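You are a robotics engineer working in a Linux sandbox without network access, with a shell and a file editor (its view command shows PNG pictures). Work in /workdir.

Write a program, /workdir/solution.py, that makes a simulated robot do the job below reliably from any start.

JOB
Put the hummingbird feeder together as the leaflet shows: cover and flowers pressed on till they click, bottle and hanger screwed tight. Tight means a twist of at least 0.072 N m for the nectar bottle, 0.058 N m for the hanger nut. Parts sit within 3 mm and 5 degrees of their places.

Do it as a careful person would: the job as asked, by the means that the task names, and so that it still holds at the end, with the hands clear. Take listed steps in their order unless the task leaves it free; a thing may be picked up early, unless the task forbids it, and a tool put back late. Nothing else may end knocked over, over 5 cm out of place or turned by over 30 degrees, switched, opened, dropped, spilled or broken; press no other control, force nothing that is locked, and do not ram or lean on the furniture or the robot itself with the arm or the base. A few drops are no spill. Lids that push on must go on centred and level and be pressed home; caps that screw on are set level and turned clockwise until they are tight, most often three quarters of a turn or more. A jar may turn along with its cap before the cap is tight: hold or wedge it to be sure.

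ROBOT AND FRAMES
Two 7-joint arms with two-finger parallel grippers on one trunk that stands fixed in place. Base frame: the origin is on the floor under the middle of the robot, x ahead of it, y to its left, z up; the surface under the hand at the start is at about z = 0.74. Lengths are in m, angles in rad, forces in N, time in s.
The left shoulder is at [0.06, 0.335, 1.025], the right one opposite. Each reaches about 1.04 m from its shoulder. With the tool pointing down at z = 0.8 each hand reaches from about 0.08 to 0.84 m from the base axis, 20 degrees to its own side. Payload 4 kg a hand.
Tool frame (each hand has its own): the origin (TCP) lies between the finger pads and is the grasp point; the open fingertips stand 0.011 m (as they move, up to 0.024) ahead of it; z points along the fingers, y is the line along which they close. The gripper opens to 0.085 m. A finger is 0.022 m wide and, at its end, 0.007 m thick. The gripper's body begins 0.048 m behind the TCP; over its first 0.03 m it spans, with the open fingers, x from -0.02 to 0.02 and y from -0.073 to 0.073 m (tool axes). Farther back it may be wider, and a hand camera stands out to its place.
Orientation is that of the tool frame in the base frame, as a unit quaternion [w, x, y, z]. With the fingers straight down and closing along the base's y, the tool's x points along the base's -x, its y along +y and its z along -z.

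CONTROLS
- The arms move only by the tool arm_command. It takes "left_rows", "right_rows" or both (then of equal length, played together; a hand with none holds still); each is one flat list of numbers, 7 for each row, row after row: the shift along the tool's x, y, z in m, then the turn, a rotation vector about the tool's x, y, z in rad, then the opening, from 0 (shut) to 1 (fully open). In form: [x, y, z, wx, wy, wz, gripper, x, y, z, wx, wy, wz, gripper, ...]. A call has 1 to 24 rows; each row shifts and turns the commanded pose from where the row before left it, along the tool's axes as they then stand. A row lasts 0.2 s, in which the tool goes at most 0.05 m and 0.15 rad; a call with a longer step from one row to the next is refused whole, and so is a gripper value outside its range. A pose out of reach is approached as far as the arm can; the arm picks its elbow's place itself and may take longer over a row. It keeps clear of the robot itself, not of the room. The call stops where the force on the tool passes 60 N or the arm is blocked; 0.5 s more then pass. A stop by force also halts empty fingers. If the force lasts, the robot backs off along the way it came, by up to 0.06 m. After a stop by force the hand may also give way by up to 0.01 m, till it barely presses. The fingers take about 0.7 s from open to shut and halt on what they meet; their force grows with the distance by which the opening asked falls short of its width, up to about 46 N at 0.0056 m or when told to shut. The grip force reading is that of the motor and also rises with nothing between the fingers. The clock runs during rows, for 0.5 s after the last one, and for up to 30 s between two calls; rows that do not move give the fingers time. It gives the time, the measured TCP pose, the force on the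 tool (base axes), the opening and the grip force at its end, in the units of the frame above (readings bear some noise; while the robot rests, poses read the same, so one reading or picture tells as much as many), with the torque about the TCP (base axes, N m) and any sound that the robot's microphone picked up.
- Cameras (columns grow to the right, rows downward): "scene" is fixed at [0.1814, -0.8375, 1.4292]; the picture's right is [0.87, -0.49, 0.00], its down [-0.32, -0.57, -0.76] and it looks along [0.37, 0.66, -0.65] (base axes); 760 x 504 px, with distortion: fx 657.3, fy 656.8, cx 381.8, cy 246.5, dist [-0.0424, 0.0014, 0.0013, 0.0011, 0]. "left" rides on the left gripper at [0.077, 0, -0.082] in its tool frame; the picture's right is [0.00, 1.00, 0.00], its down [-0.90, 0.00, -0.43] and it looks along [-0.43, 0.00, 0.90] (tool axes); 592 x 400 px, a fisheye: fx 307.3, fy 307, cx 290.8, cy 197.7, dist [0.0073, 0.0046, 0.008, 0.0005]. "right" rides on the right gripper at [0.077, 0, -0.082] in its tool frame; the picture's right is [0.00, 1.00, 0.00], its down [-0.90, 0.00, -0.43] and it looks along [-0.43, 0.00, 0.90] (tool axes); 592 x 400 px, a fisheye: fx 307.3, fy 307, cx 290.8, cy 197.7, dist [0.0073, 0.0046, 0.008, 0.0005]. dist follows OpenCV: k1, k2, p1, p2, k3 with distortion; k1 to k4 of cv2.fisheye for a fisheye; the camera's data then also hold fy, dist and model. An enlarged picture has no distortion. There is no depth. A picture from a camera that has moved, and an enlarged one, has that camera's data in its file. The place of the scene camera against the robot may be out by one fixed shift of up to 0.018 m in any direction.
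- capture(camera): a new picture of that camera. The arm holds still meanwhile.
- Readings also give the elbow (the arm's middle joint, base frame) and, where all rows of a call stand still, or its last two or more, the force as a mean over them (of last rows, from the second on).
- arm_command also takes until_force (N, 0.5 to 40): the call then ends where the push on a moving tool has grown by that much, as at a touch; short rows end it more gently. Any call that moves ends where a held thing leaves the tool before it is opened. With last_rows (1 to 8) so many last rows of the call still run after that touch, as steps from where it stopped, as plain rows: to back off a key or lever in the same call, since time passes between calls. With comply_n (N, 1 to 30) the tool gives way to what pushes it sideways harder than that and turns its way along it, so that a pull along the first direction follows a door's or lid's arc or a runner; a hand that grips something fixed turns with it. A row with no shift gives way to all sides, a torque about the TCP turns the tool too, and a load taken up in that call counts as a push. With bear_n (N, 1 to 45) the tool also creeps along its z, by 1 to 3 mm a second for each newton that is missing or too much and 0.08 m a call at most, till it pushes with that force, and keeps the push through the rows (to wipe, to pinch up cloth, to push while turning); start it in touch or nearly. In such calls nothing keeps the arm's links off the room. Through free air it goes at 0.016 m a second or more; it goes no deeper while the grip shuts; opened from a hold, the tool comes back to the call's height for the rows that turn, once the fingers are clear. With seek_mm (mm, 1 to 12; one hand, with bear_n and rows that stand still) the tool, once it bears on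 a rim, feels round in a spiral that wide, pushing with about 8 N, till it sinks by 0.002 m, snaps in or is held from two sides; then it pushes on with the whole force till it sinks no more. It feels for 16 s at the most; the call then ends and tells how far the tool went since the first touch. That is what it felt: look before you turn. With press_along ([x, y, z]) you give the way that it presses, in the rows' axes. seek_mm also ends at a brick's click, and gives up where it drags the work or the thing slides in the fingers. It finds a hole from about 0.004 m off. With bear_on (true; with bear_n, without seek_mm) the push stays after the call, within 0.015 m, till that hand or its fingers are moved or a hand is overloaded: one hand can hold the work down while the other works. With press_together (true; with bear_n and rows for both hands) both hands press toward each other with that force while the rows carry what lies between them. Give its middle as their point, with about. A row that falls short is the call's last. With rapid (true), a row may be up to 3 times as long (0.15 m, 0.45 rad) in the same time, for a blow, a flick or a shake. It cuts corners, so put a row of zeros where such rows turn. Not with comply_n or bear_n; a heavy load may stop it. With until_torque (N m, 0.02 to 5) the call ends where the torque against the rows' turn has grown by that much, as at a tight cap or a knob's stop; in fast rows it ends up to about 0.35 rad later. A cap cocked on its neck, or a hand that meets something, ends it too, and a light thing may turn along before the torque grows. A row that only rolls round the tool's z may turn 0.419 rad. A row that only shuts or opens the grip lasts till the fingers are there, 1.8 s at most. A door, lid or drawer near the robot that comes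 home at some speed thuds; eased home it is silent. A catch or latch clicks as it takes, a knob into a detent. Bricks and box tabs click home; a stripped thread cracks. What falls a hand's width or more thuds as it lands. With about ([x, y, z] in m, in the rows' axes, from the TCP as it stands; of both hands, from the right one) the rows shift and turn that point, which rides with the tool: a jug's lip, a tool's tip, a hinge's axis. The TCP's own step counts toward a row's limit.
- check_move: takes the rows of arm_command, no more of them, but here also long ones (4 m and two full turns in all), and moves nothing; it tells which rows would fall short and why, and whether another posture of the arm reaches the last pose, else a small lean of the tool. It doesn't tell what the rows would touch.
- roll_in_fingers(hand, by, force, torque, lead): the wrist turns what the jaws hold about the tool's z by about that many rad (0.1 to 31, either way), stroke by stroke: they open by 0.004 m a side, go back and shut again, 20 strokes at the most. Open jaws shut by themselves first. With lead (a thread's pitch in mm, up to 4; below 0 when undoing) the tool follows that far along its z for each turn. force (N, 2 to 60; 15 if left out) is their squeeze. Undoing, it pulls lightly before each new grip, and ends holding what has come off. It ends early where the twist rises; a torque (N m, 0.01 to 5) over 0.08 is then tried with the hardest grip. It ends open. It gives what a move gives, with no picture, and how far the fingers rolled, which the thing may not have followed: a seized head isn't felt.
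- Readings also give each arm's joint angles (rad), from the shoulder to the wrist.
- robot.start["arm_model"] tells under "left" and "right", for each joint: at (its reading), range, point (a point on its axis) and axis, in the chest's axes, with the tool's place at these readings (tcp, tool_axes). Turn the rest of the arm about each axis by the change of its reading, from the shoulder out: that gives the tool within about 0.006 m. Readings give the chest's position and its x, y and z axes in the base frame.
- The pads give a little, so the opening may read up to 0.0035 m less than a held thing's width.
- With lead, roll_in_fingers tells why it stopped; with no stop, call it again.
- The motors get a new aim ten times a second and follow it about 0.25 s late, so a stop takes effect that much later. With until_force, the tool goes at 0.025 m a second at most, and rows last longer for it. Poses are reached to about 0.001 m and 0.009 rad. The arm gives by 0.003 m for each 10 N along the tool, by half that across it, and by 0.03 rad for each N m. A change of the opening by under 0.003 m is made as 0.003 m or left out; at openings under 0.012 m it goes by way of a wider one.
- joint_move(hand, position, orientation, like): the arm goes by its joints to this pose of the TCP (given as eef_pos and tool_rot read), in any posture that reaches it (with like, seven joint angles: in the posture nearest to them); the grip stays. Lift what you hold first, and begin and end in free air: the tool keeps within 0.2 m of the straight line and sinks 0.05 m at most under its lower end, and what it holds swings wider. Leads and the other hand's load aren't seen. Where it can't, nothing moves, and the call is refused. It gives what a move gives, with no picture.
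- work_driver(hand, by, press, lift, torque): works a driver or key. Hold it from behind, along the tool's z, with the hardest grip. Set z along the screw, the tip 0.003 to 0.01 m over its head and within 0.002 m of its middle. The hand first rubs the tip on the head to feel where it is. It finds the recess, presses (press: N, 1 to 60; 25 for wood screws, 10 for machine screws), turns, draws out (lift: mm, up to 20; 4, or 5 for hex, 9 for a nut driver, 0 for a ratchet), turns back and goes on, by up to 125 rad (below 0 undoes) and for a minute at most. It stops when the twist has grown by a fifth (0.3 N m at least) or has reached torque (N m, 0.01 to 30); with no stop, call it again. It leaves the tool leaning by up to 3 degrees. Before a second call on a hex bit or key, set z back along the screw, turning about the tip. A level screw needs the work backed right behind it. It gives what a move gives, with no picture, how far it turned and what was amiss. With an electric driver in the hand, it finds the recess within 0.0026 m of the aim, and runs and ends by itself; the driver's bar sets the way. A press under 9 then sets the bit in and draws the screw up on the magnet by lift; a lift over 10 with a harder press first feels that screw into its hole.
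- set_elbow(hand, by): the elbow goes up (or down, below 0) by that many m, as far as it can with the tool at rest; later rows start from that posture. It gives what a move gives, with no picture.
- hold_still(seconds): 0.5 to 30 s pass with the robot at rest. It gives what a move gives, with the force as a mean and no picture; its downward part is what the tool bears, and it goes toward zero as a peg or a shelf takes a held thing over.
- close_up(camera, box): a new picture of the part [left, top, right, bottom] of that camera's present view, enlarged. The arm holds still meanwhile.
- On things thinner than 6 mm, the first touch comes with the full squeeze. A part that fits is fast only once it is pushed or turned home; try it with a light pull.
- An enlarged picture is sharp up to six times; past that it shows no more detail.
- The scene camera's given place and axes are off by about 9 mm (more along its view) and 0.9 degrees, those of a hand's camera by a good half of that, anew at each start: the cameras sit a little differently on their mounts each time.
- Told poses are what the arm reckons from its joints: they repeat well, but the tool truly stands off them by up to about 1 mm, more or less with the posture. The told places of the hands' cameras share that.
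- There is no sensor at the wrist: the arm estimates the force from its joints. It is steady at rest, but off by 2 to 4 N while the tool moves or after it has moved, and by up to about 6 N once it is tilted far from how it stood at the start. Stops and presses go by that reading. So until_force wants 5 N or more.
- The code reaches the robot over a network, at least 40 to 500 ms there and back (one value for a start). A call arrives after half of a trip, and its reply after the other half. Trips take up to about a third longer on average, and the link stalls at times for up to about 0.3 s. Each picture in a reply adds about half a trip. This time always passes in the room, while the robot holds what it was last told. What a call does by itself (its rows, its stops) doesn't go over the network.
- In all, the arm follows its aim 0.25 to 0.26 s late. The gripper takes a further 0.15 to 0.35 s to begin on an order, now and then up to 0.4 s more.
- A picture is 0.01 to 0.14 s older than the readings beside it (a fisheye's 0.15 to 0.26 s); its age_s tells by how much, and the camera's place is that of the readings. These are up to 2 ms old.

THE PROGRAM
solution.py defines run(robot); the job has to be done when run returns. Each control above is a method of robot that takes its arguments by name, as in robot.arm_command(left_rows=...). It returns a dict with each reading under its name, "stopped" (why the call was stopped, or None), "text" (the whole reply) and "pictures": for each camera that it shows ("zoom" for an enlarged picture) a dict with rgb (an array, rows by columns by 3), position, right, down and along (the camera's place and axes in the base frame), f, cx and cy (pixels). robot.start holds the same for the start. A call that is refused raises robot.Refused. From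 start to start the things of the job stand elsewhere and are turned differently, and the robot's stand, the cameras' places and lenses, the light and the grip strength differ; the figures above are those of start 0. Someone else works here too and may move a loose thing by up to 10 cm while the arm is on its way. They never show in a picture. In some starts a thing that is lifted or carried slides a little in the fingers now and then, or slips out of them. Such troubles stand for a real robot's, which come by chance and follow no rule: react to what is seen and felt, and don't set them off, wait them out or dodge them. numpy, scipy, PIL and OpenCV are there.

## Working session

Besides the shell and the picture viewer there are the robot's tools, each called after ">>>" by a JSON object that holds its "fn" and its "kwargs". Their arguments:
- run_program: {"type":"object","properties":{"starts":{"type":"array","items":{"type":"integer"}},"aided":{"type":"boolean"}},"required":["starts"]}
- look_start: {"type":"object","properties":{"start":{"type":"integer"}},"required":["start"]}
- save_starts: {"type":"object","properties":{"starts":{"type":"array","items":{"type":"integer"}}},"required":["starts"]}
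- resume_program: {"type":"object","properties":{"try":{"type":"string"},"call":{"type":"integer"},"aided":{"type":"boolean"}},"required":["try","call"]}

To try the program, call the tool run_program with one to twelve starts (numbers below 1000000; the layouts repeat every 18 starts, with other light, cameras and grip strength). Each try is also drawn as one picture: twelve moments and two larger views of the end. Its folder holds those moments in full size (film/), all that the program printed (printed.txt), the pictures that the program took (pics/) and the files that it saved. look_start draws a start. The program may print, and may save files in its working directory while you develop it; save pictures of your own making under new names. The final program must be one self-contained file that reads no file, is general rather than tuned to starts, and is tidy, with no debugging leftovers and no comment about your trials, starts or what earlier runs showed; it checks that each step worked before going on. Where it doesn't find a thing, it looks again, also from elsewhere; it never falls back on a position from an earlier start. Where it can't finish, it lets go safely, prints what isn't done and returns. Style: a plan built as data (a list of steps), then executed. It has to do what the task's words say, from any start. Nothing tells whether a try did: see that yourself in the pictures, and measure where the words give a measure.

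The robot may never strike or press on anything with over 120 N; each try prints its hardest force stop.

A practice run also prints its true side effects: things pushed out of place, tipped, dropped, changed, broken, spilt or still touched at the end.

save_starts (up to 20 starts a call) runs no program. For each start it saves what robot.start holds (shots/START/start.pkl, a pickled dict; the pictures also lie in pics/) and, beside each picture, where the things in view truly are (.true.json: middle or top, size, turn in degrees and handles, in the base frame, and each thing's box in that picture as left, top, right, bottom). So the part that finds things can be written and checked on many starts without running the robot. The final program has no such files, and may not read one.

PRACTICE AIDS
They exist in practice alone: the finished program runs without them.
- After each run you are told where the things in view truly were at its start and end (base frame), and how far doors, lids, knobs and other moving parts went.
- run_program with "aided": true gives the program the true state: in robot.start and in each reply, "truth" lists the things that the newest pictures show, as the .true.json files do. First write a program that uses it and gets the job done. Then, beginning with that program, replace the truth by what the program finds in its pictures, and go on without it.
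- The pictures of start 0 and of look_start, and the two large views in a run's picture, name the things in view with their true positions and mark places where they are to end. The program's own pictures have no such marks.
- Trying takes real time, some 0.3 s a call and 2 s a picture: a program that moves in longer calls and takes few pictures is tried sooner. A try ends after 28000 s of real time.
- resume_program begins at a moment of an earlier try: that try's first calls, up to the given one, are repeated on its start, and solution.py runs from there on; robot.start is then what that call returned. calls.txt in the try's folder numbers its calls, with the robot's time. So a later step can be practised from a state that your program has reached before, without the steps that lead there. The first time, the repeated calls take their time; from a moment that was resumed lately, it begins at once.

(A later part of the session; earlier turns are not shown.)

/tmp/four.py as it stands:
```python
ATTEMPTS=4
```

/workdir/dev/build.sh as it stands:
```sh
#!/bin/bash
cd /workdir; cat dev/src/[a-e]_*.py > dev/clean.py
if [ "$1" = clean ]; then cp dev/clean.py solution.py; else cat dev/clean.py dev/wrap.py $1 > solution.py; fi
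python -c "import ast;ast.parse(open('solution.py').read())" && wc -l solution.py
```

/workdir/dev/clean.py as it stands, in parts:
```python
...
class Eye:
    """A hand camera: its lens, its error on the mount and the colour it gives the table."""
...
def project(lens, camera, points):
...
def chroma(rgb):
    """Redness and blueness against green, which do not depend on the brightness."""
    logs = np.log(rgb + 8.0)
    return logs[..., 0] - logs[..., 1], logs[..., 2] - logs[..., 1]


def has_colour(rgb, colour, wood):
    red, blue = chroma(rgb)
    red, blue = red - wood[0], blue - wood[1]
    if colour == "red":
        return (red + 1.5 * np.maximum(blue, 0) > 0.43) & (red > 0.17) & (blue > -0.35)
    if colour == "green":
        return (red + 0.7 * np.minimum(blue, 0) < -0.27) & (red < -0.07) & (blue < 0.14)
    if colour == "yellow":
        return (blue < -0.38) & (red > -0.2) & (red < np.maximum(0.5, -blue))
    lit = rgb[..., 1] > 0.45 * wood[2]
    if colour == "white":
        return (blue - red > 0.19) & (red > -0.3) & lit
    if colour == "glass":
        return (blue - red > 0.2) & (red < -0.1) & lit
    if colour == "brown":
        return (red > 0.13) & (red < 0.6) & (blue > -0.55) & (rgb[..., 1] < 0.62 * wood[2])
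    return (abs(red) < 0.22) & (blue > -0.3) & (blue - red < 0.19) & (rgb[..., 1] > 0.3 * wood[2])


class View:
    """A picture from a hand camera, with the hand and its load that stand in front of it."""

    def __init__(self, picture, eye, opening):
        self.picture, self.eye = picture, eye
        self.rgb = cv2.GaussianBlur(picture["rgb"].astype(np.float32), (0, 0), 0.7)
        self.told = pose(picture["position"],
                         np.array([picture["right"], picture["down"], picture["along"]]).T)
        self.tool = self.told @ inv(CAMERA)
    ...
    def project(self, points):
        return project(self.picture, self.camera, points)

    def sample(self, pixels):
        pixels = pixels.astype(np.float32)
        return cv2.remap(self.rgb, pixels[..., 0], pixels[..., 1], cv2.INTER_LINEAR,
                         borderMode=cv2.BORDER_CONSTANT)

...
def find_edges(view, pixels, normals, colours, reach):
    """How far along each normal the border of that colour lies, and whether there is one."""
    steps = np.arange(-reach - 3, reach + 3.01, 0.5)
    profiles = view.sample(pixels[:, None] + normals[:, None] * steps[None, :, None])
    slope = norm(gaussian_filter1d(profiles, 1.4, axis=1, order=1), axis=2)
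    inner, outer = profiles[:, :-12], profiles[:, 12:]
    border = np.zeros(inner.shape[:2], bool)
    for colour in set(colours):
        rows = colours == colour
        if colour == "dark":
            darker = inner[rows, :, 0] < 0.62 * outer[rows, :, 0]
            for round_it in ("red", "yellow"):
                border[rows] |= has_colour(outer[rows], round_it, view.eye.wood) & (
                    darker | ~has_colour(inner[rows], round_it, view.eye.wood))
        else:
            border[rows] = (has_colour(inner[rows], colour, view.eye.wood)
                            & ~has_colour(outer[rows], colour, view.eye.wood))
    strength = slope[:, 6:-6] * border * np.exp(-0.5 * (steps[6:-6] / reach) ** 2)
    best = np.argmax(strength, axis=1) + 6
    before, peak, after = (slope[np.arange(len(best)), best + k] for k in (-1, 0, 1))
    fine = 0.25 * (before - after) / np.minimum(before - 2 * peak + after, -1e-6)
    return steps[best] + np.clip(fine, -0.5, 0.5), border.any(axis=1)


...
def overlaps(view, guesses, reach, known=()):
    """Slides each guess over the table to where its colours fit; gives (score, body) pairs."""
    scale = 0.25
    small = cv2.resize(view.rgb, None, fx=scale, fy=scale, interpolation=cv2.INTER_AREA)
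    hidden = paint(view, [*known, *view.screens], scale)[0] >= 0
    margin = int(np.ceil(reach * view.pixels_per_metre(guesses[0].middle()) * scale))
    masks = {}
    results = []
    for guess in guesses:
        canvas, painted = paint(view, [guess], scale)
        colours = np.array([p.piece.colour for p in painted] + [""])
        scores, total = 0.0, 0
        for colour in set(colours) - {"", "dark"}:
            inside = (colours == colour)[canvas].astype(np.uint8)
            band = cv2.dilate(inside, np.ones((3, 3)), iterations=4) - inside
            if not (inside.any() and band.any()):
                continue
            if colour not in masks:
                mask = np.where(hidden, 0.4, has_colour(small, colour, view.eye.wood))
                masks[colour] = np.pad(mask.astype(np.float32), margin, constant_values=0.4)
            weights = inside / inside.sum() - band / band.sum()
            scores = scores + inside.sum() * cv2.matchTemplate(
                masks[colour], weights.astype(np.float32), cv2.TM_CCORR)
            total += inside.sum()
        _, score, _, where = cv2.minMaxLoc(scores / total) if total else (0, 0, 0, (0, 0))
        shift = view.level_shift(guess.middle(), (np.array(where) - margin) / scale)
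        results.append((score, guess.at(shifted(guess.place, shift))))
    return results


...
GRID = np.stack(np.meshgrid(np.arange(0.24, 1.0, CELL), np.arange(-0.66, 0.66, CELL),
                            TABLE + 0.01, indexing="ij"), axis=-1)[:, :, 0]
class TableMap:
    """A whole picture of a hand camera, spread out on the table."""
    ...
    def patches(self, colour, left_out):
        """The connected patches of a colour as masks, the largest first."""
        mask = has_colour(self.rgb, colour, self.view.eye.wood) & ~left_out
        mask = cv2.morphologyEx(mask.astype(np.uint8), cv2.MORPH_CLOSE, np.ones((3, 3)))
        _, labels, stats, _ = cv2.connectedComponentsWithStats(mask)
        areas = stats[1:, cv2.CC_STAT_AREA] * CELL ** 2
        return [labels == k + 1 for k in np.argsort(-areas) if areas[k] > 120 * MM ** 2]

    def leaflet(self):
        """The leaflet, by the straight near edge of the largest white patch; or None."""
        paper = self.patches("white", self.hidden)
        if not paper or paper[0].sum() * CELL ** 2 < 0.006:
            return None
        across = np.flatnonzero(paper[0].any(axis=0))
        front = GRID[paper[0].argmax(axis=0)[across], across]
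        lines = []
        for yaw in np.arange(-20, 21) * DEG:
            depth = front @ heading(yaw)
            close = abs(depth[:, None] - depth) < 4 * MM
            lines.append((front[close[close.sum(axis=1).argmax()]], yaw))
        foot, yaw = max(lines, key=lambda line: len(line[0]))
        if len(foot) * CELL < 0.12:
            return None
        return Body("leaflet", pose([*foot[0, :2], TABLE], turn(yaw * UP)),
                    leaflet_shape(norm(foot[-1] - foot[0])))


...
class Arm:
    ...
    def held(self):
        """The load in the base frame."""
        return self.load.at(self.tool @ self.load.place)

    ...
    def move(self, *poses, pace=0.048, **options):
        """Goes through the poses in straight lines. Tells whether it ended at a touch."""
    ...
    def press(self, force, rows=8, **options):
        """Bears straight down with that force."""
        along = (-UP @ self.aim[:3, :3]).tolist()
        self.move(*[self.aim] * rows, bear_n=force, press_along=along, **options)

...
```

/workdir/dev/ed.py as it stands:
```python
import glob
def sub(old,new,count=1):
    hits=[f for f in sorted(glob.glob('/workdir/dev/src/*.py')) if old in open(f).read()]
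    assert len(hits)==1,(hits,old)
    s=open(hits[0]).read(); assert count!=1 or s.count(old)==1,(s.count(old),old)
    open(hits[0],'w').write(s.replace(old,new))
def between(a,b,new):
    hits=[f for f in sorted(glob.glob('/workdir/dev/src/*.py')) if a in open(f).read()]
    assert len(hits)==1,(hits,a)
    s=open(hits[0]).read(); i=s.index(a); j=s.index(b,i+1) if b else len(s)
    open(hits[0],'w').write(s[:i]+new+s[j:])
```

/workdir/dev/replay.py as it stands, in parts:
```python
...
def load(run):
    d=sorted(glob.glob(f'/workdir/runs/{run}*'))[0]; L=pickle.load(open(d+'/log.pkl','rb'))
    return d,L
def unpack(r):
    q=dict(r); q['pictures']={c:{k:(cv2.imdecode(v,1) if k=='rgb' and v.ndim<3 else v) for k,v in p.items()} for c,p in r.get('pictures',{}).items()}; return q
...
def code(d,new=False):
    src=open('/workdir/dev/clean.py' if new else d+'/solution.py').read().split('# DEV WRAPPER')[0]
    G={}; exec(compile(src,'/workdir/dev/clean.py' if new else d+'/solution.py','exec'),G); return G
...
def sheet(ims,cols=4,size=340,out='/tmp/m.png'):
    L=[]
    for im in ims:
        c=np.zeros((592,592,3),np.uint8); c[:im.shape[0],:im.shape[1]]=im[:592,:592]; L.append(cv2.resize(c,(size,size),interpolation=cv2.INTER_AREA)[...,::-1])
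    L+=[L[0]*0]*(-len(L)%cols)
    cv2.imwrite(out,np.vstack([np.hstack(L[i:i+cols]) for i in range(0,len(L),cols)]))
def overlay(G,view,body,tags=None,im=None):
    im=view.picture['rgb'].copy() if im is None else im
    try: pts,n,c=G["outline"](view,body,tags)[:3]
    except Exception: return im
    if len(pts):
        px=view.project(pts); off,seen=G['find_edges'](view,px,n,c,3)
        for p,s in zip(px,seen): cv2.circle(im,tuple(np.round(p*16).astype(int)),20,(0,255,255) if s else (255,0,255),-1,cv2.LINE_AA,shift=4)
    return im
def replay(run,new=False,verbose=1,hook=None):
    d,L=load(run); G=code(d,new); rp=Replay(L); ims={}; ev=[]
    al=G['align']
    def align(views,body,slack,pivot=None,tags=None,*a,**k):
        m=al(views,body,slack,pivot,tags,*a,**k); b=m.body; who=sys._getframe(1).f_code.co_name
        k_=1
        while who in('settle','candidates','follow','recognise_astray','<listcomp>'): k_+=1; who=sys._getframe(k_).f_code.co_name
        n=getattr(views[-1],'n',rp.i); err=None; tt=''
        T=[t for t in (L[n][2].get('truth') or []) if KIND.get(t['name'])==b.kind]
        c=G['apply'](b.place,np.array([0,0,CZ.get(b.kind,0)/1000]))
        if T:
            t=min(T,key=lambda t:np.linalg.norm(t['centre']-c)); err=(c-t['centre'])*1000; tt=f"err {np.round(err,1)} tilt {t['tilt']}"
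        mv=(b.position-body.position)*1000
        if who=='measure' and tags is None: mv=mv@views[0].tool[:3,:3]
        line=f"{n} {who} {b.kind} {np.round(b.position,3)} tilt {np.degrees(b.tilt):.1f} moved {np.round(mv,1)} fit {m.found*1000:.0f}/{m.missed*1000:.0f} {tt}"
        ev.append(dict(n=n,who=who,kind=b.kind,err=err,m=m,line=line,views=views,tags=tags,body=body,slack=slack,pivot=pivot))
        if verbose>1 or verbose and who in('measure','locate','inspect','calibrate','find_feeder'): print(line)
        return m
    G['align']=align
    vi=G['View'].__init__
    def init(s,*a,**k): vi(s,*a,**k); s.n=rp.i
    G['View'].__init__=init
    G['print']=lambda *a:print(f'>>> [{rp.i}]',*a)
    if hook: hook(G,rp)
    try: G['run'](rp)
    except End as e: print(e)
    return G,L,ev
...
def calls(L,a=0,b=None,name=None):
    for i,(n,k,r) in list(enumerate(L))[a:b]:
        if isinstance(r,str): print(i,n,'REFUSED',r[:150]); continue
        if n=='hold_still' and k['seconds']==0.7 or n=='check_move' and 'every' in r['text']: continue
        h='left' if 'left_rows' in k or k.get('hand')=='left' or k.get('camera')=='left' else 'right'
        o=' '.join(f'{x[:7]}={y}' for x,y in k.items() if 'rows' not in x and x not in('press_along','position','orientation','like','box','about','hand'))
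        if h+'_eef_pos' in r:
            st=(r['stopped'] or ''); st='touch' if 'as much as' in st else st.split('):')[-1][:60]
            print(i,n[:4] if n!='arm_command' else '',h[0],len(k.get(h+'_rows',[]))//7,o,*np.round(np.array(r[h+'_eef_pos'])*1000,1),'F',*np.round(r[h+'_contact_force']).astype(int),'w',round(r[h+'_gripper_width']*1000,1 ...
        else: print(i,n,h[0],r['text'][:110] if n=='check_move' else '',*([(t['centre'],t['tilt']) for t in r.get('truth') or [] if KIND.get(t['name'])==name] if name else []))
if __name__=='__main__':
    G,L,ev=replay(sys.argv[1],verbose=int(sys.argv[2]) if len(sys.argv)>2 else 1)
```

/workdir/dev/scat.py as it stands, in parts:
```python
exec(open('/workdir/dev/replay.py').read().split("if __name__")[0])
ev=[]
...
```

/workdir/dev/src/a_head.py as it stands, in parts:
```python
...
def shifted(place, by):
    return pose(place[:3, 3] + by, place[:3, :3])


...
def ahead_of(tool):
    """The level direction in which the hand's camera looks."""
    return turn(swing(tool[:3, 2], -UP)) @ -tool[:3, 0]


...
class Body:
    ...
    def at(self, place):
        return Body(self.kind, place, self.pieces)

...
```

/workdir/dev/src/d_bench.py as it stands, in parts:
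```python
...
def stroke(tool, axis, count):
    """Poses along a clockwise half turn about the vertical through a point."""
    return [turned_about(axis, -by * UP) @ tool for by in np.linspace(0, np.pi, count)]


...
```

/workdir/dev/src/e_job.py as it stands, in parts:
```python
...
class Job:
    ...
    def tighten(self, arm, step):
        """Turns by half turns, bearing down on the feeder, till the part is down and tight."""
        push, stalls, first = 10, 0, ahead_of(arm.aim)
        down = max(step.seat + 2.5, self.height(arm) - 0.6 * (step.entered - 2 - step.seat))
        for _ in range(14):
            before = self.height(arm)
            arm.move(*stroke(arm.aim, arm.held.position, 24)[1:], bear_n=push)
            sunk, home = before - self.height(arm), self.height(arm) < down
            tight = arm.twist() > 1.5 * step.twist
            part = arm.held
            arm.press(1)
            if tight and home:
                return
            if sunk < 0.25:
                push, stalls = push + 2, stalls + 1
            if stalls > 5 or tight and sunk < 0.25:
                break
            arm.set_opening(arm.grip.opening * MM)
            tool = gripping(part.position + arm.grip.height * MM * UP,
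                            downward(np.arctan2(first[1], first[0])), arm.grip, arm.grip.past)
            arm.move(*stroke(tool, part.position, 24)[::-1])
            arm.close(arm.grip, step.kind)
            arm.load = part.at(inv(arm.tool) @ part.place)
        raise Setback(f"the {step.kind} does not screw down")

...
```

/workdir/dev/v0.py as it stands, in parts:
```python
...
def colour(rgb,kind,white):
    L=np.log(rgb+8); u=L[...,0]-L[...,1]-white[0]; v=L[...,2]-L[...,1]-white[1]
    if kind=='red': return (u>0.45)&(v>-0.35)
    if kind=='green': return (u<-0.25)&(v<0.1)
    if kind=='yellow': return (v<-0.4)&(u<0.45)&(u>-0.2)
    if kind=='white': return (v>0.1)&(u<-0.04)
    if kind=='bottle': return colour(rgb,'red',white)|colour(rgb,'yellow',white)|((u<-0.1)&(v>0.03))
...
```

>>> {"fn": "run_program", "kwargs": {"starts": [8,7,11,12,13], "aided": true}}

```text
start 8: the program ran to its end; ended at 991 s after 583 calls; force stops 0; side effects: none; picture: runs/035_start8/film.png
truly, at the start (base frame, m): feeder basin middle [0.665, -0.059, 0.754], turned 176.0 degrees; perch ring middle [0.725, 0.181, 0.747], turned -175.0 degrees; bottle seal middle [0.511, 0.169, 0.744], turned -36.0 degrees; rain guard middle [0.767, -0.438, 0.757], turned -55.0 degrees; ant moat middle [0.428, 0.067, 0.75], turned -49.0 degrees; basin cover middle [0.706, -0.225, 0.756], turned -88.0 degrees; feeder flower middle [0.541, -0.361, 0.751], turned 43.0 degrees; feeder flower middle [0.761, -0.328, 0.751], turned 27.0 degrees; feeder flower middle [0.627, -0.447, 0.751], turned -117.0 degrees; feeder flower middle [0.511, 0.041, 0.751], turned -166.0 degrees; feeder flower middle [0.682, -0.323, 0.751], turned -114.0 degrees; feeder flower middle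 [0.497, -0.016, 0.751], turned 87.0 degrees; nectar bottle middle [0.736, 0.36, 0.769], turned -12.0 degrees; hanger nut middle [0.516, 0.344, 0.748], turned 124.0 degrees; flower holder middle [0.535, -0.245, 0.749], turned -90.0 degrees
truly, at the end (base frame, m): feeder basin middle [0.645, -0.082, 0.754], turned 38.0 degrees; perch ring middle [0.645, -0.082, 0.753], turned 34.0 degrees; bottle seal middle [0.644, -0.082, 0.776], turned -176.0 degrees; rain guard middle [0.645, -0.082, 0.899], turned 161.0 degrees; ant moat middle [0.645, -0.082, 0.926], turned 165.0 degrees; basin cover middle [0.645, -0.082, 0.777], turned 133.0 degrees; feeder flower middle [0.688, -0.072, 0.772], turned -86.0 degrees; feeder flower middle [0.601, -0.092, 0.772], turned -128.0 degrees; feeder flower middle [0.632, -0.125, 0.772], turned 163.0 degrees; feeder flower middle [0.614, -0.049, 0.772], turned 59.0 degrees; feeder flower middle [0.658, -0.039, 0.772], turned 88.0 degrees; feeder flower middle [0.676, -0.115, 0.772], turned -54.0 degrees; nectar bottle middle [0.645, -0.082, 0.862], turned -40.0 degrees; hanger nut middle [0.645, -0.082, 0.955], turned -105.0 degrees; flower holder middle [0.535, -0.245, 0.749], turned -90.0 degrees
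ring: the fingers missed the ring
The feeder is together.
calls 583 time 990.8

start 7: the program ran to its end; ended at 769 s after 788 calls; force stops 0; side effects: none; picture: runs/035_start7/film.png
truly, at the start (base frame, m): feeder basin middle [0.567, -0.029, 0.754], turned -119.0 degrees; perch ring middle [0.592, 0.214, 0.747], turned -88.0 degrees; bottle seal middle [0.378, -0.004, 0.744], turned -56.0 degrees; rain guard middle [0.66, -0.415, 0.757], turned -99.0 degrees; ant moat middle [0.385, 0.222, 0.75], turned 14.0 degrees; basin cover middle [0.592, -0.22, 0.756], turned 14.0 degrees; feeder flower middle [0.367, 0.101, 0.751], turned 83.0 degrees; feeder flower middle [0.335, -0.189, 0.751], turned -121.0 degrees; feeder flower middle [0.423, -0.066, 0.751], turned 45.0 degrees; feeder flower middle [0.362, -0.061, 0.751], turned 16.0 degrees; feeder flower middle [0.439, -0.126, 0.751], turned 42.0 degrees; feeder flower middle [0.419, -0.408, 0.751], turned -129.0 degrees; nectar bottle middle [0.6, 0.427, 0.769], turned 121.0 degrees; hanger nut middle [0.444, 0.303, 0.748], turned -11.0 degrees; flower holder middle [0.435, -0.245, 0.749], turned -90.0 degrees; leaflet middle [0.812, -0.054, 0.873], turned -88.0 degrees
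truly, at the end (base frame, m): feeder basin middle [0.565, -0.033, 0.754], turned -119.0 degrees; perch ring middle [0.566, -0.034, 0.753], turned -85.0 degrees; bottle seal middle [0.681, -0.15, 0.744], turned -90.0 degrees; rain guard middle [0.66, -0.415, 0.757], turned -99.0 degrees; ant moat middle [0.385, 0.222, 0.75], turned 14.0 degrees; basin cover middle [0.565, -0.033, 0.777], turned 16.0 degrees; feeder flower middle [0.554, -0.077, 0.772], turned 50.0 degrees; feeder flower middle [0.522, -0.045, 0.772], turned -165.0 degrees; feeder flower middle [0.533, -0.001, 0.772], turned 50.0 degrees; feeder flower middle [0.576, 0.011, 0.772], turned -6.0 degrees; feeder flower middle [0.597, -0.064, 0.772], turned 36.0 degrees; feeder flower middle [0.608, -0.021, 0.772], turned -135.0 degrees; nectar bottle middle [0.6, 0.427, 0.769], turned 121.0 degrees; hanger nut middle [0.444, 0.303, 0.748], turned -11.0 degrees; flower holder middle [0.435, -0.245, 0.749], turned -90.0 degrees
cover: the part slipped out of the fingers
seal: the seal has shifted in the fingers
seal: the seal has shifted in the fingers
seal: the seal is no longer where it was
seal: the seal is no longer where it was
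Not done: seal, bottle, guard, moat, nut
calls 788 time 769.1

start 11: the program ran to its end; ended at 894 s after 552 calls; force stops 0; side effects: none; picture: runs/035_start11/film.png
truly, at the start (base frame, m): feeder basin middle [0.52, 0.093, 0.754], turned -147.0 degrees; perch ring middle [0.481, 0.408, 0.747], turned 15.0 degrees; bottle seal middle [0.64, 0.282, 0.744], turned -173.0 degrees; rain guard middle [0.586, -0.127, 0.757], turned 100.0 degrees; ant moat middle [0.354, 0.229, 0.75], turned -97.0 degrees; basin cover middle [0.461, -0.437, 0.756], turned 76.0 degrees; feeder flower middle [0.337, -0.08, 0.751], turned 17.0 degrees; feeder flower middle [0.432, -0.055, 0.751], turned 10.0 degrees; feeder flower middle [0.327, -0.311, 0.751], turned -157.0 degrees; feeder flower middle [0.634, -0.337, 0.751], turned -175.0 degrees; feeder flower middle [0.647, -0.423, 0.751], turned -8.0 degrees; feeder flower middle [0.561, -0.323, 0.751], turned 123.0 degrees; nectar bottle middle [0.734, 0.364, 0.769], turned -117.0 degrees; hanger nut middle [0.388, 0.008, 0.748], turned 165.0 degrees; flower holder middle [0.435, -0.245, 0.749], turned -90.0 degrees; leaflet middle [0.777, 0.016, 0.873], turned -90.0 degrees
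truly, at the end (base frame, m): feeder basin middle [0.539, 0.097, 0.754], turned -112.0 degrees; perch ring middle [0.54, 0.098, 0.753], turned 50.0 degrees; bottle seal middle [0.539, 0.097, 0.776], turned -135.0 degrees; rain guard middle [0.539, 0.097, 0.899], turned -28.0 degrees; ant moat middle [0.538, 0.096, 0.926], turned 104.0 degrees; basin cover middle [0.539, 0.097, 0.777], turned 109.0 degrees; feeder flower middle [0.583, 0.088, 0.772], turned 73.0 degrees; feeder flower middle [0.554, 0.054, 0.772], turned 44.0 degrees; feeder flower middle [0.568, 0.131, 0.772], turned 34.0 degrees; feeder flower middle [0.495, 0.105, 0.772], turned -145.0 degrees; feeder flower middle [0.524, 0.139, 0.772], turned 13.0 degrees; feeder flower middle [0.51, 0.062, 0.772], turned -143.0 degrees; nectar bottle middle [0.539, 0.097, 0.862], turned 130.0 degrees; hanger nut middle [0.539, 0.097, 0.955], turned 30.0 degrees; flower holder middle [0.435, -0.245, 0.749], turned -90.0 degrees
The feeder is together.
calls 552 time 893.6

start 12: the program ran to its end; ended at 999 s after 627 calls; force stops 0; side effects: none; picture: runs/035_start12/film.png
truly, at the start (base frame, m): feeder basin middle [0.54, -0.145, 0.754], turned 81.0 degrees; perch ring middle [0.587, 0.145, 0.747], turned 160.0 degrees; bottle seal middle [0.405, -0.001, 0.744], turned 131.0 degrees; rain guard middle [0.531, -0.602, 0.757], turned 83.0 degrees; ant moat middle [0.401, 0.092, 0.75], turned -159.0 degrees; basin cover middle [0.595, -0.323, 0.756], turned -92.0 degrees; feeder flower middle [0.678, -0.217, 0.751], turned 139.0 degrees; feeder flower middle [0.564, -0.463, 0.751], turned -124.0 degrees; feeder flower middle [0.338, -0.022, 0.751], turned -38.0 degrees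; feeder flower middle [0.516, -0.484, 0.751], turned -79.0 degrees; feeder flower middle [0.369, -0.117, 0.751], turned -83.0 degrees; feeder flower middle [0.467, -0.487, 0.751], turned 6.0 degrees; nectar bottle middle [0.395, 0.255, 0.769], turned -61.0 degrees; hanger nut middle [0.512, 0.305, 0.748], turned -62.0 degrees; flower holder middle [0.435, -0.345, 0.749], turned -90.0 degrees; leaflet middle [0.839, -0.214, 0.873], turned -83.0 degrees
truly, at the end (base frame, m): feeder basin middle [0.56, -0.117, 0.754], turned -67.0 degrees; perch ring middle [0.56, -0.118, 0.753], turned 17.0 degrees; bottle seal middle [0.561, -0.118, 0.776], turned -20.0 degrees; rain guard middle [0.56, -0.117, 0.899], turned 122.0 degrees; ant moat middle [0.56, -0.116, 0.926], turned -135.0 degrees; basin cover middle [0.56, -0.117, 0.777], turned 122.0 degrees; feeder flower middle [0.515, -0.119, 0.772], turned -11.0 degrees; feeder flower middle [0.539, -0.157, 0.772], turned -140.0 degrees; feeder flower middle [0.536, -0.079, 0.772], turned 75.0 degrees; feeder flower middle [0.605, -0.115, 0.772], turned 134.0 degrees; feeder flower middle [0.584, -0.155, 0.772], turned -138.0 degrees; nectar bottle middle [0.56, -0.117, 0.862], turned -36.0 degrees; hanger nut middle [0.56, -0.117, 0.955], turned 104.0 degrees; flower holder middle [0.435, -0.345, 0.749], turned -90.0 degrees
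nut: the nut is not in its place
The feeder is together.
calls 627 time 999.2

start 13: the program ran to its end; ended at 1042 s after 598 calls; force stops 0; side effects: none; picture: runs/035_start13/film.png
truly, at the start (base frame, m): feeder basin middle [0.581, -0.017, 0.754], turned -92.0 degrees; perch ring middle [0.699, 0.238, 0.747], turned -96.0 degrees; bottle seal middle [0.498, 0.326, 0.744], turned 5.0 degrees; rain guard middle [0.706, -0.351, 0.757], turned -106.0 degrees; ant moat middle [0.72, 0.001, 0.75], turned -104.0 degrees; basin cover middle [0.715, -0.19, 0.756], turned -77.0 degrees; feeder flower middle [0.806, -0.009, 0.751], turned 177.0 degrees; feeder flower middle [0.598, 0.101, 0.751], turned 57.0 degrees; feeder flower middle [0.548, 0.104, 0.751], turned -75.0 degrees; feeder flower middle [0.669, -0.474, 0.751], turned -26.0 degrees; feeder flower middle [0.586, -0.436, 0.751], turned 27.0 degrees; feeder flower middle [0.528, -0.375, 0.751], turned 78.0 degrees; nectar bottle middle [0.739, 0.428, 0.769], turned -36.0 degrees; hanger nut middle [0.71, 0.08, 0.748], turned -167.0 degrees; flower holder middle [0.535, -0.245, 0.749], turned -90.0 degrees
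truly, at the end (base frame, m): feeder basin middle [0.597, -0.008, 0.754], turned -63.0 degrees; perch ring middle [0.596, -0.007, 0.753], turned -57.0 degrees; bottle seal middle [0.596, -0.008, 0.776], turned 36.0 degrees; rain guard middle [0.597, -0.008, 0.899], turned 131.0 degrees; ant moat middle [0.596, -0.008, 0.926], turned 98.0 degrees; basin cover middle [0.597, -0.008, 0.777], turned -46.0 degrees; feeder flower middle [0.584, -0.051, 0.772], turned -151.0 degrees; feeder flower middle [0.609, 0.036, 0.772], turned 80.0 degrees; feeder flower middle [0.565, 0.024, 0.772], turned -48.0 degrees; feeder flower middle [0.628, -0.04, 0.772], turned -52.0 degrees; feeder flower middle [0.553, -0.019, 0.772], turned 53.0 degrees; feeder flower middle [0.64, 0.003, 0.772], turned 96.0 degrees; nectar bottle middle [0.597, -0.008, 0.862], turned 141.0 degrees; hanger nut middle [0.597, -0.008, 0.955], turned -90.0 degrees; flower holder middle [0.535, -0.245, 0.749], turned -90.0 degrees
flower: the flower is no longer where it was
seal: the seal has shifted in the fingers
The feeder is together.
calls 598 time 1041.5
```

```bash
cd /workdir/dev; cat > /tmp/b.py <<'EOF'
exec(open('/workdir/dev/replay.py').read().split("if __name__")[0])
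run=sys.argv[1]; marks=[]
def hook(G,rp):
    G['print']=lambda *a:(print(f'>>> [{rp.i}]',*a),marks.append(rp.i))
G,L,ev=replay(run,verbose=0,hook=hook)
E=[e for e in ev if e['kind']=='seal' and e['who'] in('locate','measure')]
for e in E: print(e['line'])
ns=sorted({e['n'] for e in E}); ims=[]
last={e['n']:e for e in E}
for n,e in last.items():
    v=e['views'][0]; v.screens=v.screens[:1]; ims.append(overlay(G,v,e['m'].body)); cv2.putText(ims[-1],str(n),(8,30),0,1,(255,255,255),2)
    p=v.project(G['apply'](e['body'].place,np.array([[.0155*np.cos(a),.0155*np.sin(a),.008] for a in np.arange(8)*.785]))); c=v.sample(p[None])[0]
    r,b=G['chroma'](c); print(n,'wood',np.round(v.eye.wood,2),'red',np.round(r-v.eye.wood[0],2),'b-r',np.round(b-v.eye.wood[1]-r+v.eye.wood[0],2),'g',np.round(c[:,1]))
sheet(ims[:8],4,380,out=f'/tmp/m{run[-2:]}.png')
EOF
python /tmp/b.py 035_start7 > /tmp/o1.txt & python /tmp/b.py 035_start13 > /tmp/o2.txt; wait; grep -v "^[0-9]* locate" /tmp/o1.txt | cut -c1-230 | head -30; grep "^[0-9]* locate" /tmp/o1.txt | cut -c1-140| head -12; cut -c1-230 /tmp/o2.txt
```

```text
>>> [179] cover: the part slipped out of the fingers
>>> [448] seal: the seal has shifted in the fingers
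>>> [545] seal: the seal has shifted in the fingers
>>> [666] seal: the seal is no longer where it was
>>> [785] seal: the seal is no longer where it was
log ends
448 measure seal [ 0.55  -0.047  0.817] tilt 0.2 moved [-0.  -0.1 -0. ] fit 15/113 err [ 0.1 -0.7 -0.3] tilt 0
448 measure seal [ 0.55  -0.047  0.817] tilt 0.1 moved [-0.  -0.1 -0. ] fit 15/112 err [ 0.1 -0.7 -0.3] tilt 0
545 measure seal [ 0.585 -0.046  0.817] tilt 2.1 moved [-1.3 -0.2  0.3] fit 29/92 err [ 1.  -1.  -0.5] tilt 0
545 measure seal [ 0.585 -0.046  0.817] tilt 2.1 moved [-0.9 -0.1 -0. ] fit 28/91 err [ 0.7 -0.8 -0.1] tilt 0
440 wood [  0.13  -0.28 149.21] red [-0.08 -0.08 -0.09 -0.08 -0.08 -0.08 -0.09 -0.08] b-r [0.19 0.2  0.19 0.2  0.21 0.2  0.22 0.2 ] g [187. 192. 192. 193. 199. 191. 189. 180.]
448 wood [  0.13  -0.28 149.21] red [-0.09 -0.07 -0.07 -0.08 -0.05 -0.06 -0.03 -0.01] b-r [0.16 0.16 0.14 0.12 0.11 0.12 0.08 0.05] g [110. 129. 122.  33. 115. 137. 106.  38.]
537 wood [  0.13  -0.28 149.21] red [-0.09 -0.08 -0.08 -0.08 -0.09 -0.09 -0.09 -0.09] b-r [0.21 0.21 0.22 0.23 0.23 0.23 0.21 0.21] g [171. 175. 177. 183. 179. 182. 179. 176.]
545 wood [  0.13  -0.28 149.21] red [-0.1   0.03 -0.02 -0.04 -0.06 -0.   -0.01 -0.08] b-r [ 0.2  -0.04  0.08  0.13  0.14 -0.01 -0.03  0.18] g [140.  58.  40. 140. 146.  28.  33. 136.]
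666 wood [  0.13  -0.28 149.21] red [-0.03 -0.04 -0.05 -0.05 -0.07 -0.06 -0.05 -0.04] b-r [0.11 0.1  0.14 0.14 0.17 0.18 0.15 0.12] g [158. 160. 171. 170. 179. 179. 172. 162.]
785 wood [  0.13  -0.28 149.21] red [-0.04 -0.03 -0.04 -0.05 -0.07 -0.06 -0.05 -0.05] b-r [0.11 0.1  0.13 0.15 0.17 0.17 0.15 0.13] g [147. 150. 159. 160. 169. 166. 160. 154.]
440 locate seal [ 0.378 -0.005  0.74 ] tilt 0.0 moved [-0.2 -0.3 -0. ] fit 152/30 err [-0.4 -0.6 -0. ] tilt 0
537 locate seal [ 0.41 -0.08  0.74] tilt 0.0 moved [ 0.1 -0.2 -0. ] fit 155/28 err [-0.2 -0.5 -0. ] tilt 0
666 locate seal [ 0.68  -0.152  0.74 ] tilt 0.0 moved [0. 0. 0.] fit 0/184 err [-0.7 -2.2 -0. ] tilt 0
666 locate seal [ 0.68  -0.152  0.74 ] tilt 0.0 moved [0. 0. 0.] fit 0/183 err [-0.7 -2.2 -0. ] tilt 0
785 locate seal [ 0.681 -0.152  0.74 ] tilt 0.0 moved [0. 0. 0.] fit 0/184 err [-0.4 -2.2 -0. ] tilt 0
785 locate seal [ 0.681 -0.152  0.74 ] tilt 0.0 moved [0. 0. 0.] fit 0/185 err [-0.4 -2.2 -0. ] tilt 0
>>> [170] flower: the flower is no longer where it was
>>> [334] seal: the seal has shifted in the fingers
>>> [598] The feeder is together.
326 locate seal [0.498 0.326 0.74 ] tilt 0.0 moved [ 0.3  0.3 -0. ] fit 173/12 err [ 0.2  0.1 -0. ] tilt 0
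334 measure seal [0.583 0.007 0.818] tilt 0.3 moved [0.1 0.3 0. ] fit 20/108 err [ 0.4  0.7 -0.4] tilt 0
334 measure seal [0.583 0.007 0.818] tilt 0.2 moved [0.2 0.3 0. ] fit 23/103 err [ 0.4  0.6 -0.3] tilt 0
386 locate seal [0.581 0.15  0.74 ] tilt 0.0 moved [ 0.   0.2 -0. ] fit 173/13 err [ 0.6  0.4 -0. ] tilt 0
394 measure seal [ 0.604 -0.003  0.816] tilt 2.2 moved [-1.   0.   1.1] fit 60/68 err [ 0.8  1.3 -0.8] tilt 0
394 measure seal [ 0.603 -0.003  0.817] tilt 2.2 moved [ 0.1 -0.   0. ] fit 60/67 err [-0.2  0.7  0.3] tilt 0
326 wood [  0.13  -0.19 184.04] red [-0.08 -0.08 -0.08 -0.08 -0.08 -0.08 -0.08 -0.09] b-r [0.22 0.22 0.22 0.21 0.22 0.22 0.22 0.22] g [192. 191. 192. 192. 195. 196. 191. 192.]
334 wood [  0.13  -0.19 184.04] red [ 0.01 -0.06 -0.07 -0.07 -0.08 -0.08 -0.08 -0.06] b-r [-0.07  0.15  0.18  0.18  0.14  0.19  0.18  0.16] g [ 36. 141. 169. 155.  57. 129. 157. 141.]
386 wood [  0.13  -0.19 184.04] red [-0.09 -0.09 -0.08 -0.08 -0.08 -0.08 -0.09 -0.09] b-r [0.23 0.23 0.23 0.22 0.22 0.22 0.22 0.23] g [188. 189. 189. 187. 187. 190. 189. 186.]
394 wood [  0.13  -0.19 184.04] red [-0.09 -0.09 -0.04 -0.08 -0.08 -0.08 -0.09 -0.05] b-r [0.21 0.21 0.   0.06 0.17 0.17 0.17 0.04] g [168. 166. 114.  47. 161. 153.  79.  40.]
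```

View /tmp/mt7.png

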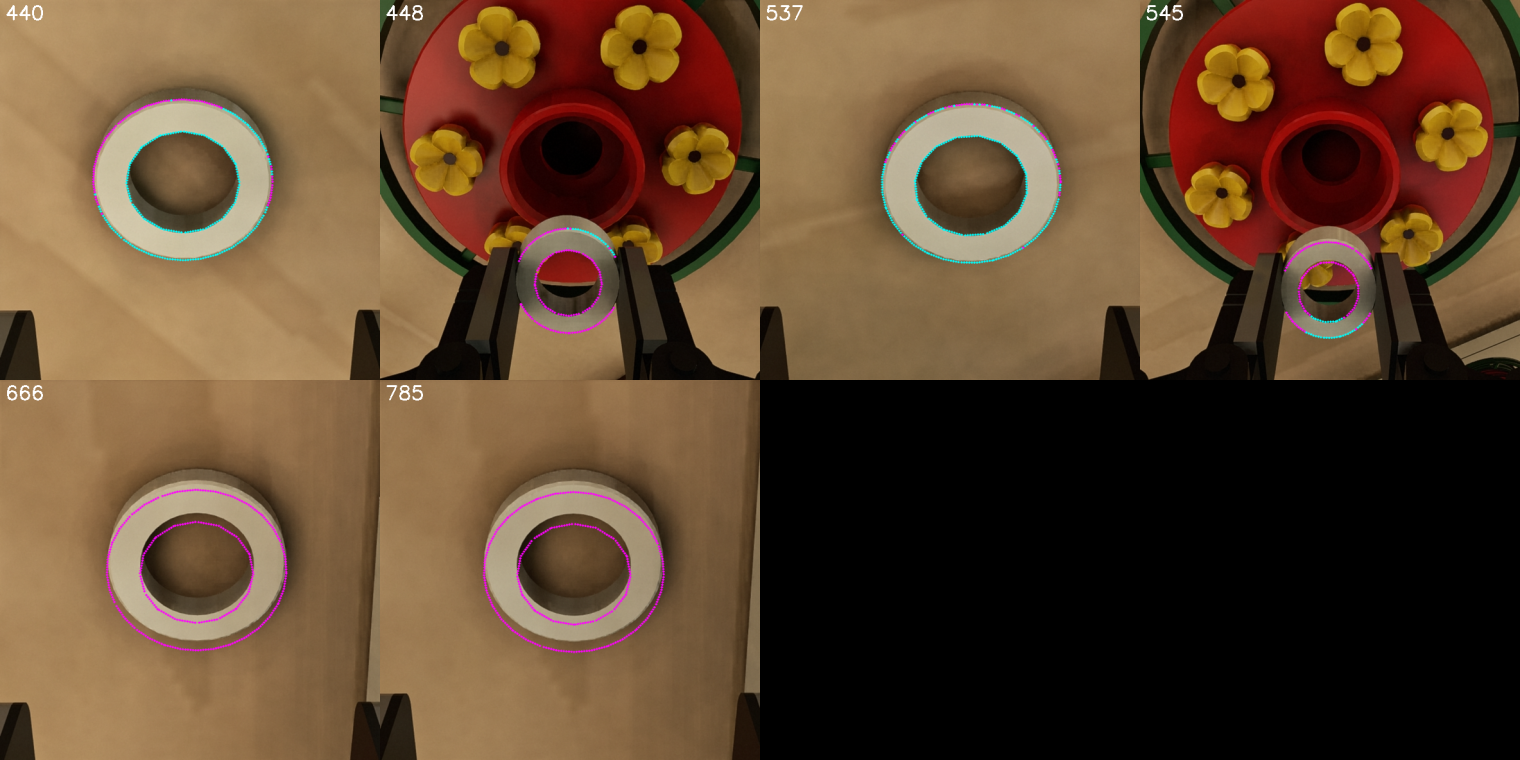

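```bash
cd /workdir/dev; cat > /tmp/b.py <<'EOF'
exec(open('/workdir/dev/replay.py').read().split("if __name__")[0])
G=code('',True); globals().update({k:v for k,v in G.items() if k[0]!='_' and k not in('load','code','calls','show')})
seen=set()
for d in sorted(glob.glob('/workdir/runs/0[23]*'),reverse=True):
    s=d.split('start')[-1]
    if s in seen or not glob.glob(d+'/log.pkl'): continue
    L=pickle.load(open(d+'/log.pkl','rb')); eyes={}; out=[]; hi=[]
    caps=[i for i,(n,k,r) in enumerate(L[:60]) if n=='capture'][:4]
    if len(caps)<4: continue
    seen.add(s)
    for i in caps:
        n,k,r=L[i]; p=unpack(r)['pictures'][k['camera']]; eye=eyes.setdefault(k['camera'],Eye(p)); v=View(p,eye,0.085); ch=TableMap(v)
        rr,bb=chroma(ch.rgb); w=bb-eye.wood[1]-rr+eye.wood[0]
        free=~ch.hidden&(GRID[...,0]>0.42)&(GRID[...,0]<0.72)&(abs(GRID[...,1])<0.5)
        for t in r['truth']:
            if 'centre' in t and t['name']!='leaflet': free&=norm(GRID[...,:2]-t['centre'][:2],axis=-1)>max(t['size'])/2+0.05
        hi.append(np.percentile(w[free],[2,99]) if free.sum()>100 else [0,0])
        for t in r['truth']:
            if t['name']=='bottle seal':
                m=(norm(GRID[...,:2]-t['centre'][:2],axis=-1)<0.026)&~ch.hidden
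                if m.sum()>450: out.append((round(np.percentile(w[m],75),2),round(np.percentile(w[m],15),2)))
    print(s,'wood lo/hi',*np.round(hi,2).tolist(),'seal',*[f'{a}/{b}' for a,b in out])
EOF
python /tmp/b.py
```

```text
8 wood lo/hi [-0.02, 0.11] [-0.03, 0.12] [-0.04, 0.11] [-0.04, 0.15] seal 0.25/-0.019999999552965164 0.30000001192092896/0.05999999865889549
13 wood lo/hi [-0.03, 0.06] [-0.03, 0.03] [-0.05, 0.05] [-0.05, 0.04] seal 0.17000000178813934/-0.05999999865889549
9 wood lo/hi [-0.04, 0.06] [-0.08, 0.06] [-0.04, 0.11] [-0.09, 0.1] seal 0.2199999988079071/-0.07000000029802322 0.23999999463558197/-0.05000000074505806
4 wood lo/hi [-0.01, 0.1] [-0.01, 0.08] [-0.01, 0.11] [-0.01, 0.13] seal 0.25/-0.03999999910593033 0.25999999046325684/0.07000000029802322
3 wood lo/hi [-0.04, 0.06] [-0.07, 0.07] [-0.06, 0.12] [-0.08, 0.12] seal 0.27000001072883606/-0.03999999910593033 0.23000000417232513/-0.03999999910593033
1 wood lo/hi [-0.03, 0.09] [-0.05, 0.06] [-0.02, 0.1] [-0.02, 0.12] seal 0.28999999165534973/-0.029999999329447746
6 wood lo/hi [-0.02, 0.1] [-0.0, 0.12] [-0.02, 0.1] [-0.02, 0.13] seal 0.25/-0.009999999776482582
5 wood lo/hi [-0.06, 0.06] [-0.06, 0.05] [-0.06, 0.1] [-0.08, 0.05] seal 0.17000000178813934/-0.03999999910593033 0.2199999988079071/-0.05999999865889549
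10 wood lo/hi [-0.02, 0.06] [-0.06, 0.07] [-0.01, 0.11] [-0.06, 0.09] seal 0.12999999523162842/-0.8700000047683716 0.10000000149011612/-0.8500000238418579
0 wood lo/hi [-0.09, 0.24] [-0.12, 0.22] [-0.08, 0.24] [-0.12, 0.21] seal 0.23999999463558197/-0.0 0.23000000417232513/0.03999999910593033
```

```bash
cd /workdir/dev; cat > /tmp/e.py <<'EOF'
exec(open('/workdir/dev/ed.py').read())
between('def has_colour(','class View:','''def paleness(rgb, wood):
    red, blue = chroma(rgb)
    return blue - wood[1] - (red - wood[0])


def has_colour(rgb, colour, wood):
    red, blue = chroma(rgb)
    red, blue = red - wood[0], blue - wood[1]
    if colour == "red":
        return (red + 1.5 * np.maximum(blue, 0) > 0.43) & (red > 0.17) & (blue > -0.35)
    if colour == "green":
        return (red + 0.7 * np.minimum(blue, 0) < -0.27) & (red < -0.07) & (blue < 0.14)
    if colour == "yellow":
        return (blue < -0.38) & (red > -0.2) & (red < np.maximum(0.5, -blue))
    if colour == "brown":
        return (red > 0.13) & (red < 0.6) & (blue > -0.55) & (rgb[..., 1] < 0.62 * wood[2])
    lit = rgb[..., 1] > 0.45 * wood[2]
    if colour == "glass":
        return (blue - red > 0.2) & (red < -0.1) & lit
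    return (blue - red > (0.19 if colour == "paper" else 0.04)) & (red > -0.3) & lit


def colour_mask(rgb, colour, wood):
    """Where a picture has a colour. White has to be paler than what lies round it."""
    mask = has_colour(rgb, colour, wood)
    if colour == "white":
        pale = np.clip(128 + 400 * paleness(rgb, wood), 0, 255)
        mask &= pale > cv2.medianBlur(pale.astype(np.uint8), 75) + 400 * 0.12
    return mask


def is_border(inner, outer, colour, wood):
    """Whether a colour ends between these inner and outer samples."""
    if colour == "dark":
        darker = inner[..., 0] < 0.62 * outer[..., 0]
        return np.any([has_colour(outer, round_it, wood)
                       & (darker | ~has_colour(inner, round_it, wood))
                       for round_it in ("red", "yellow")], axis=0)
    if colour == "white":
        brighter = np.log((inner[..., 1] + 8) / (outer[..., 1] + 8))
        return has_colour(inner, colour, wood) & (
            paleness(inner, wood) - paleness(outer, wood) + 0.3 * brighter > 0.1)
    return has_colour(inner, colour, wood) & ~has_colour(outer, colour, wood)


''')
between('''        if colour == "dark":
            darker = inner[rows''','    strength = slope','''        border[rows] = is_border(inner[rows], outer[rows], colour, view.eye.wood)
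''')
sub('np.where(hidden, 0.4, has_colour(small, colour, view.eye.wood))','np.where(hidden, 0.4, colour_mask(small, colour, view.eye.wood))')
sub('mask = has_colour(self.rgb, colour, self.view.eye.wood) & ~left_out','mask = colour_mask(self.rgb, colour, self.view.eye.wood) & ~left_out')
sub('paper = self.patches("white", self.hidden)','paper = self.patches("paper", self.hidden)')
sub('''        push, stalls, first = 10, 0, ahead_of(arm.aim)
''','''        push, stalls, axis, first = 10, 0, arm.held.position, ahead_of(arm.aim)
''')
sub('''            arm.move(*stroke(arm.aim, arm.held.position, 24)[1:], bear_n=push)''','''            arm.move(*stroke(arm.aim, axis, 24)[1:], bear_n=push)''')
sub('''            part = arm.held
            arm.press(1)''','''            part = arm.held.at(shifted(arm.held.place, (axis - arm.held.position) * [1, 1, 0]))
            arm.press(1)''')
sub('''            arm.move(*stroke(tool, part.position, 24)[::-1])''','''            arm.move(*stroke(tool, axis, 24)[::-1])''')
EOF
python /tmp/e.py; ./build.sh /tmp/four.py; ls /workdir/runs | tr '\n' ' '; cat > harvest.py <<'EOF'
"""harvest.py run kind: keeps the pictures in which that kind was aligned"""
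exec(open('/workdir/dev/replay.py').read().split("if __name__")[0])
import os,io,contextlib
os.makedirs('/tmp/h',exist_ok=True)
for run in sys.argv[1:]:
    with contextlib.redirect_stdout(io.StringIO()): G,L,ev=replay(run,verbose=0)
    out={}
    for e in ev:
        v=e['views'][0]; key=(e['n'],e['who'],e['kind'],e['tags'] is None)
        if key in out or len(e['views'])>1: continue
        b=e['body']
        out[key]=dict(run=run,n=e['n'],who=e['who'],kind=e['kind'],mount=v.eye.mount,wood=v.eye.wood,place=b.place,pieces=[tuple(p) for p in b.pieces] if b.pieces is not G['SHAPES'][b.kind] else None,slack=e['slack'],pivot=e['pivot'],tags=e['tags'],hand=L[e['n']][1].get('camera'),truth=L[e['n']][2].get('truth'),picture=list(L[e['n']][2]['pictures'].values())[0],width=[r for n,k,r in L[:e['n']+1] if isinstance(r,dict) and 'left_gripper_width' in r][-1][L[e['n']][1]['camera']+'_gripper_width'])
    pickle.dump(list(out.values()),open(f'/tmp/h/{run}.pkl','wb'))
EOF
(python harvest.py 035_start7 035_start12 034_start3 034_start4 029_start5 & python harvest.py 035_start13 035_start11 034_start9 029_start10 029_start6; wait); du -sh /tmp/h
```

```text
1818 solution.py
002_start0 003_start0 004_start0 005_start0 006_start0 007_start0 008_start0 009_start0 010_start2 011_start0 012_start0 013_start0 014_start0 015_start0 016_start0 017_start1 017_start10 017_start3 017_start5 017_start6 017_start8 018_start0 019_start0 019_start2 020_start0 020_start2 021_start0 021_start2 022_start0 022_start2 023_start2 023_start3 024_start2 025_start2 026_start2 027_start0 027_start1 027_start3 027_start4 028_start1 028_start10 028_start5 028_start6 029_start1 029_start10 029_start5 029_start6 030_start8 031_start8 032_start8 033_start1 034_start1 034_start3 034_start4 034_start8 034_start9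 035_start11 035_start12 035_start13 035_start7 035_start8 
Still running in the background as job /tmp/bash_jobs.1000/cbadfa5703a0 (pid 7406).
```

```bash
ls -la /tmp/h; ps aux | grep harvest | head; cat /tmp/bash_jobs.1000/cbadfa5703a0/stderr | tail -5; free -m
```

```text
total 196776
drwxr-xr-x 2 agent agent     4096 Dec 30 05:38 .
drwxrwxrwt 7 root  root      4096 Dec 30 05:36 ..
-rw-r--r-- 1 agent agent 40596112 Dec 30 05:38 034_start9.pkl
-rw-r--r-- 1 agent agent 34171426 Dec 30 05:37 035_start11.pkl
-rw-r--r-- 1 agent agent 41562724 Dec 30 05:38 035_start12.pkl
-rw-r--r-- 1 agent agent 31410715 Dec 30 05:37 035_start13.pkl
-rw-r--r-- 1 agent agent 53733953 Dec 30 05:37 035_start7.pkl
agent     7499  1.5  0.0   4320   356 ?        S    05:57   0:00 grep harvest
               total        used        free      shared  buff/cache   available
Mem:            3984        3896          88          13          41          88
Swap:              0           0           0
```

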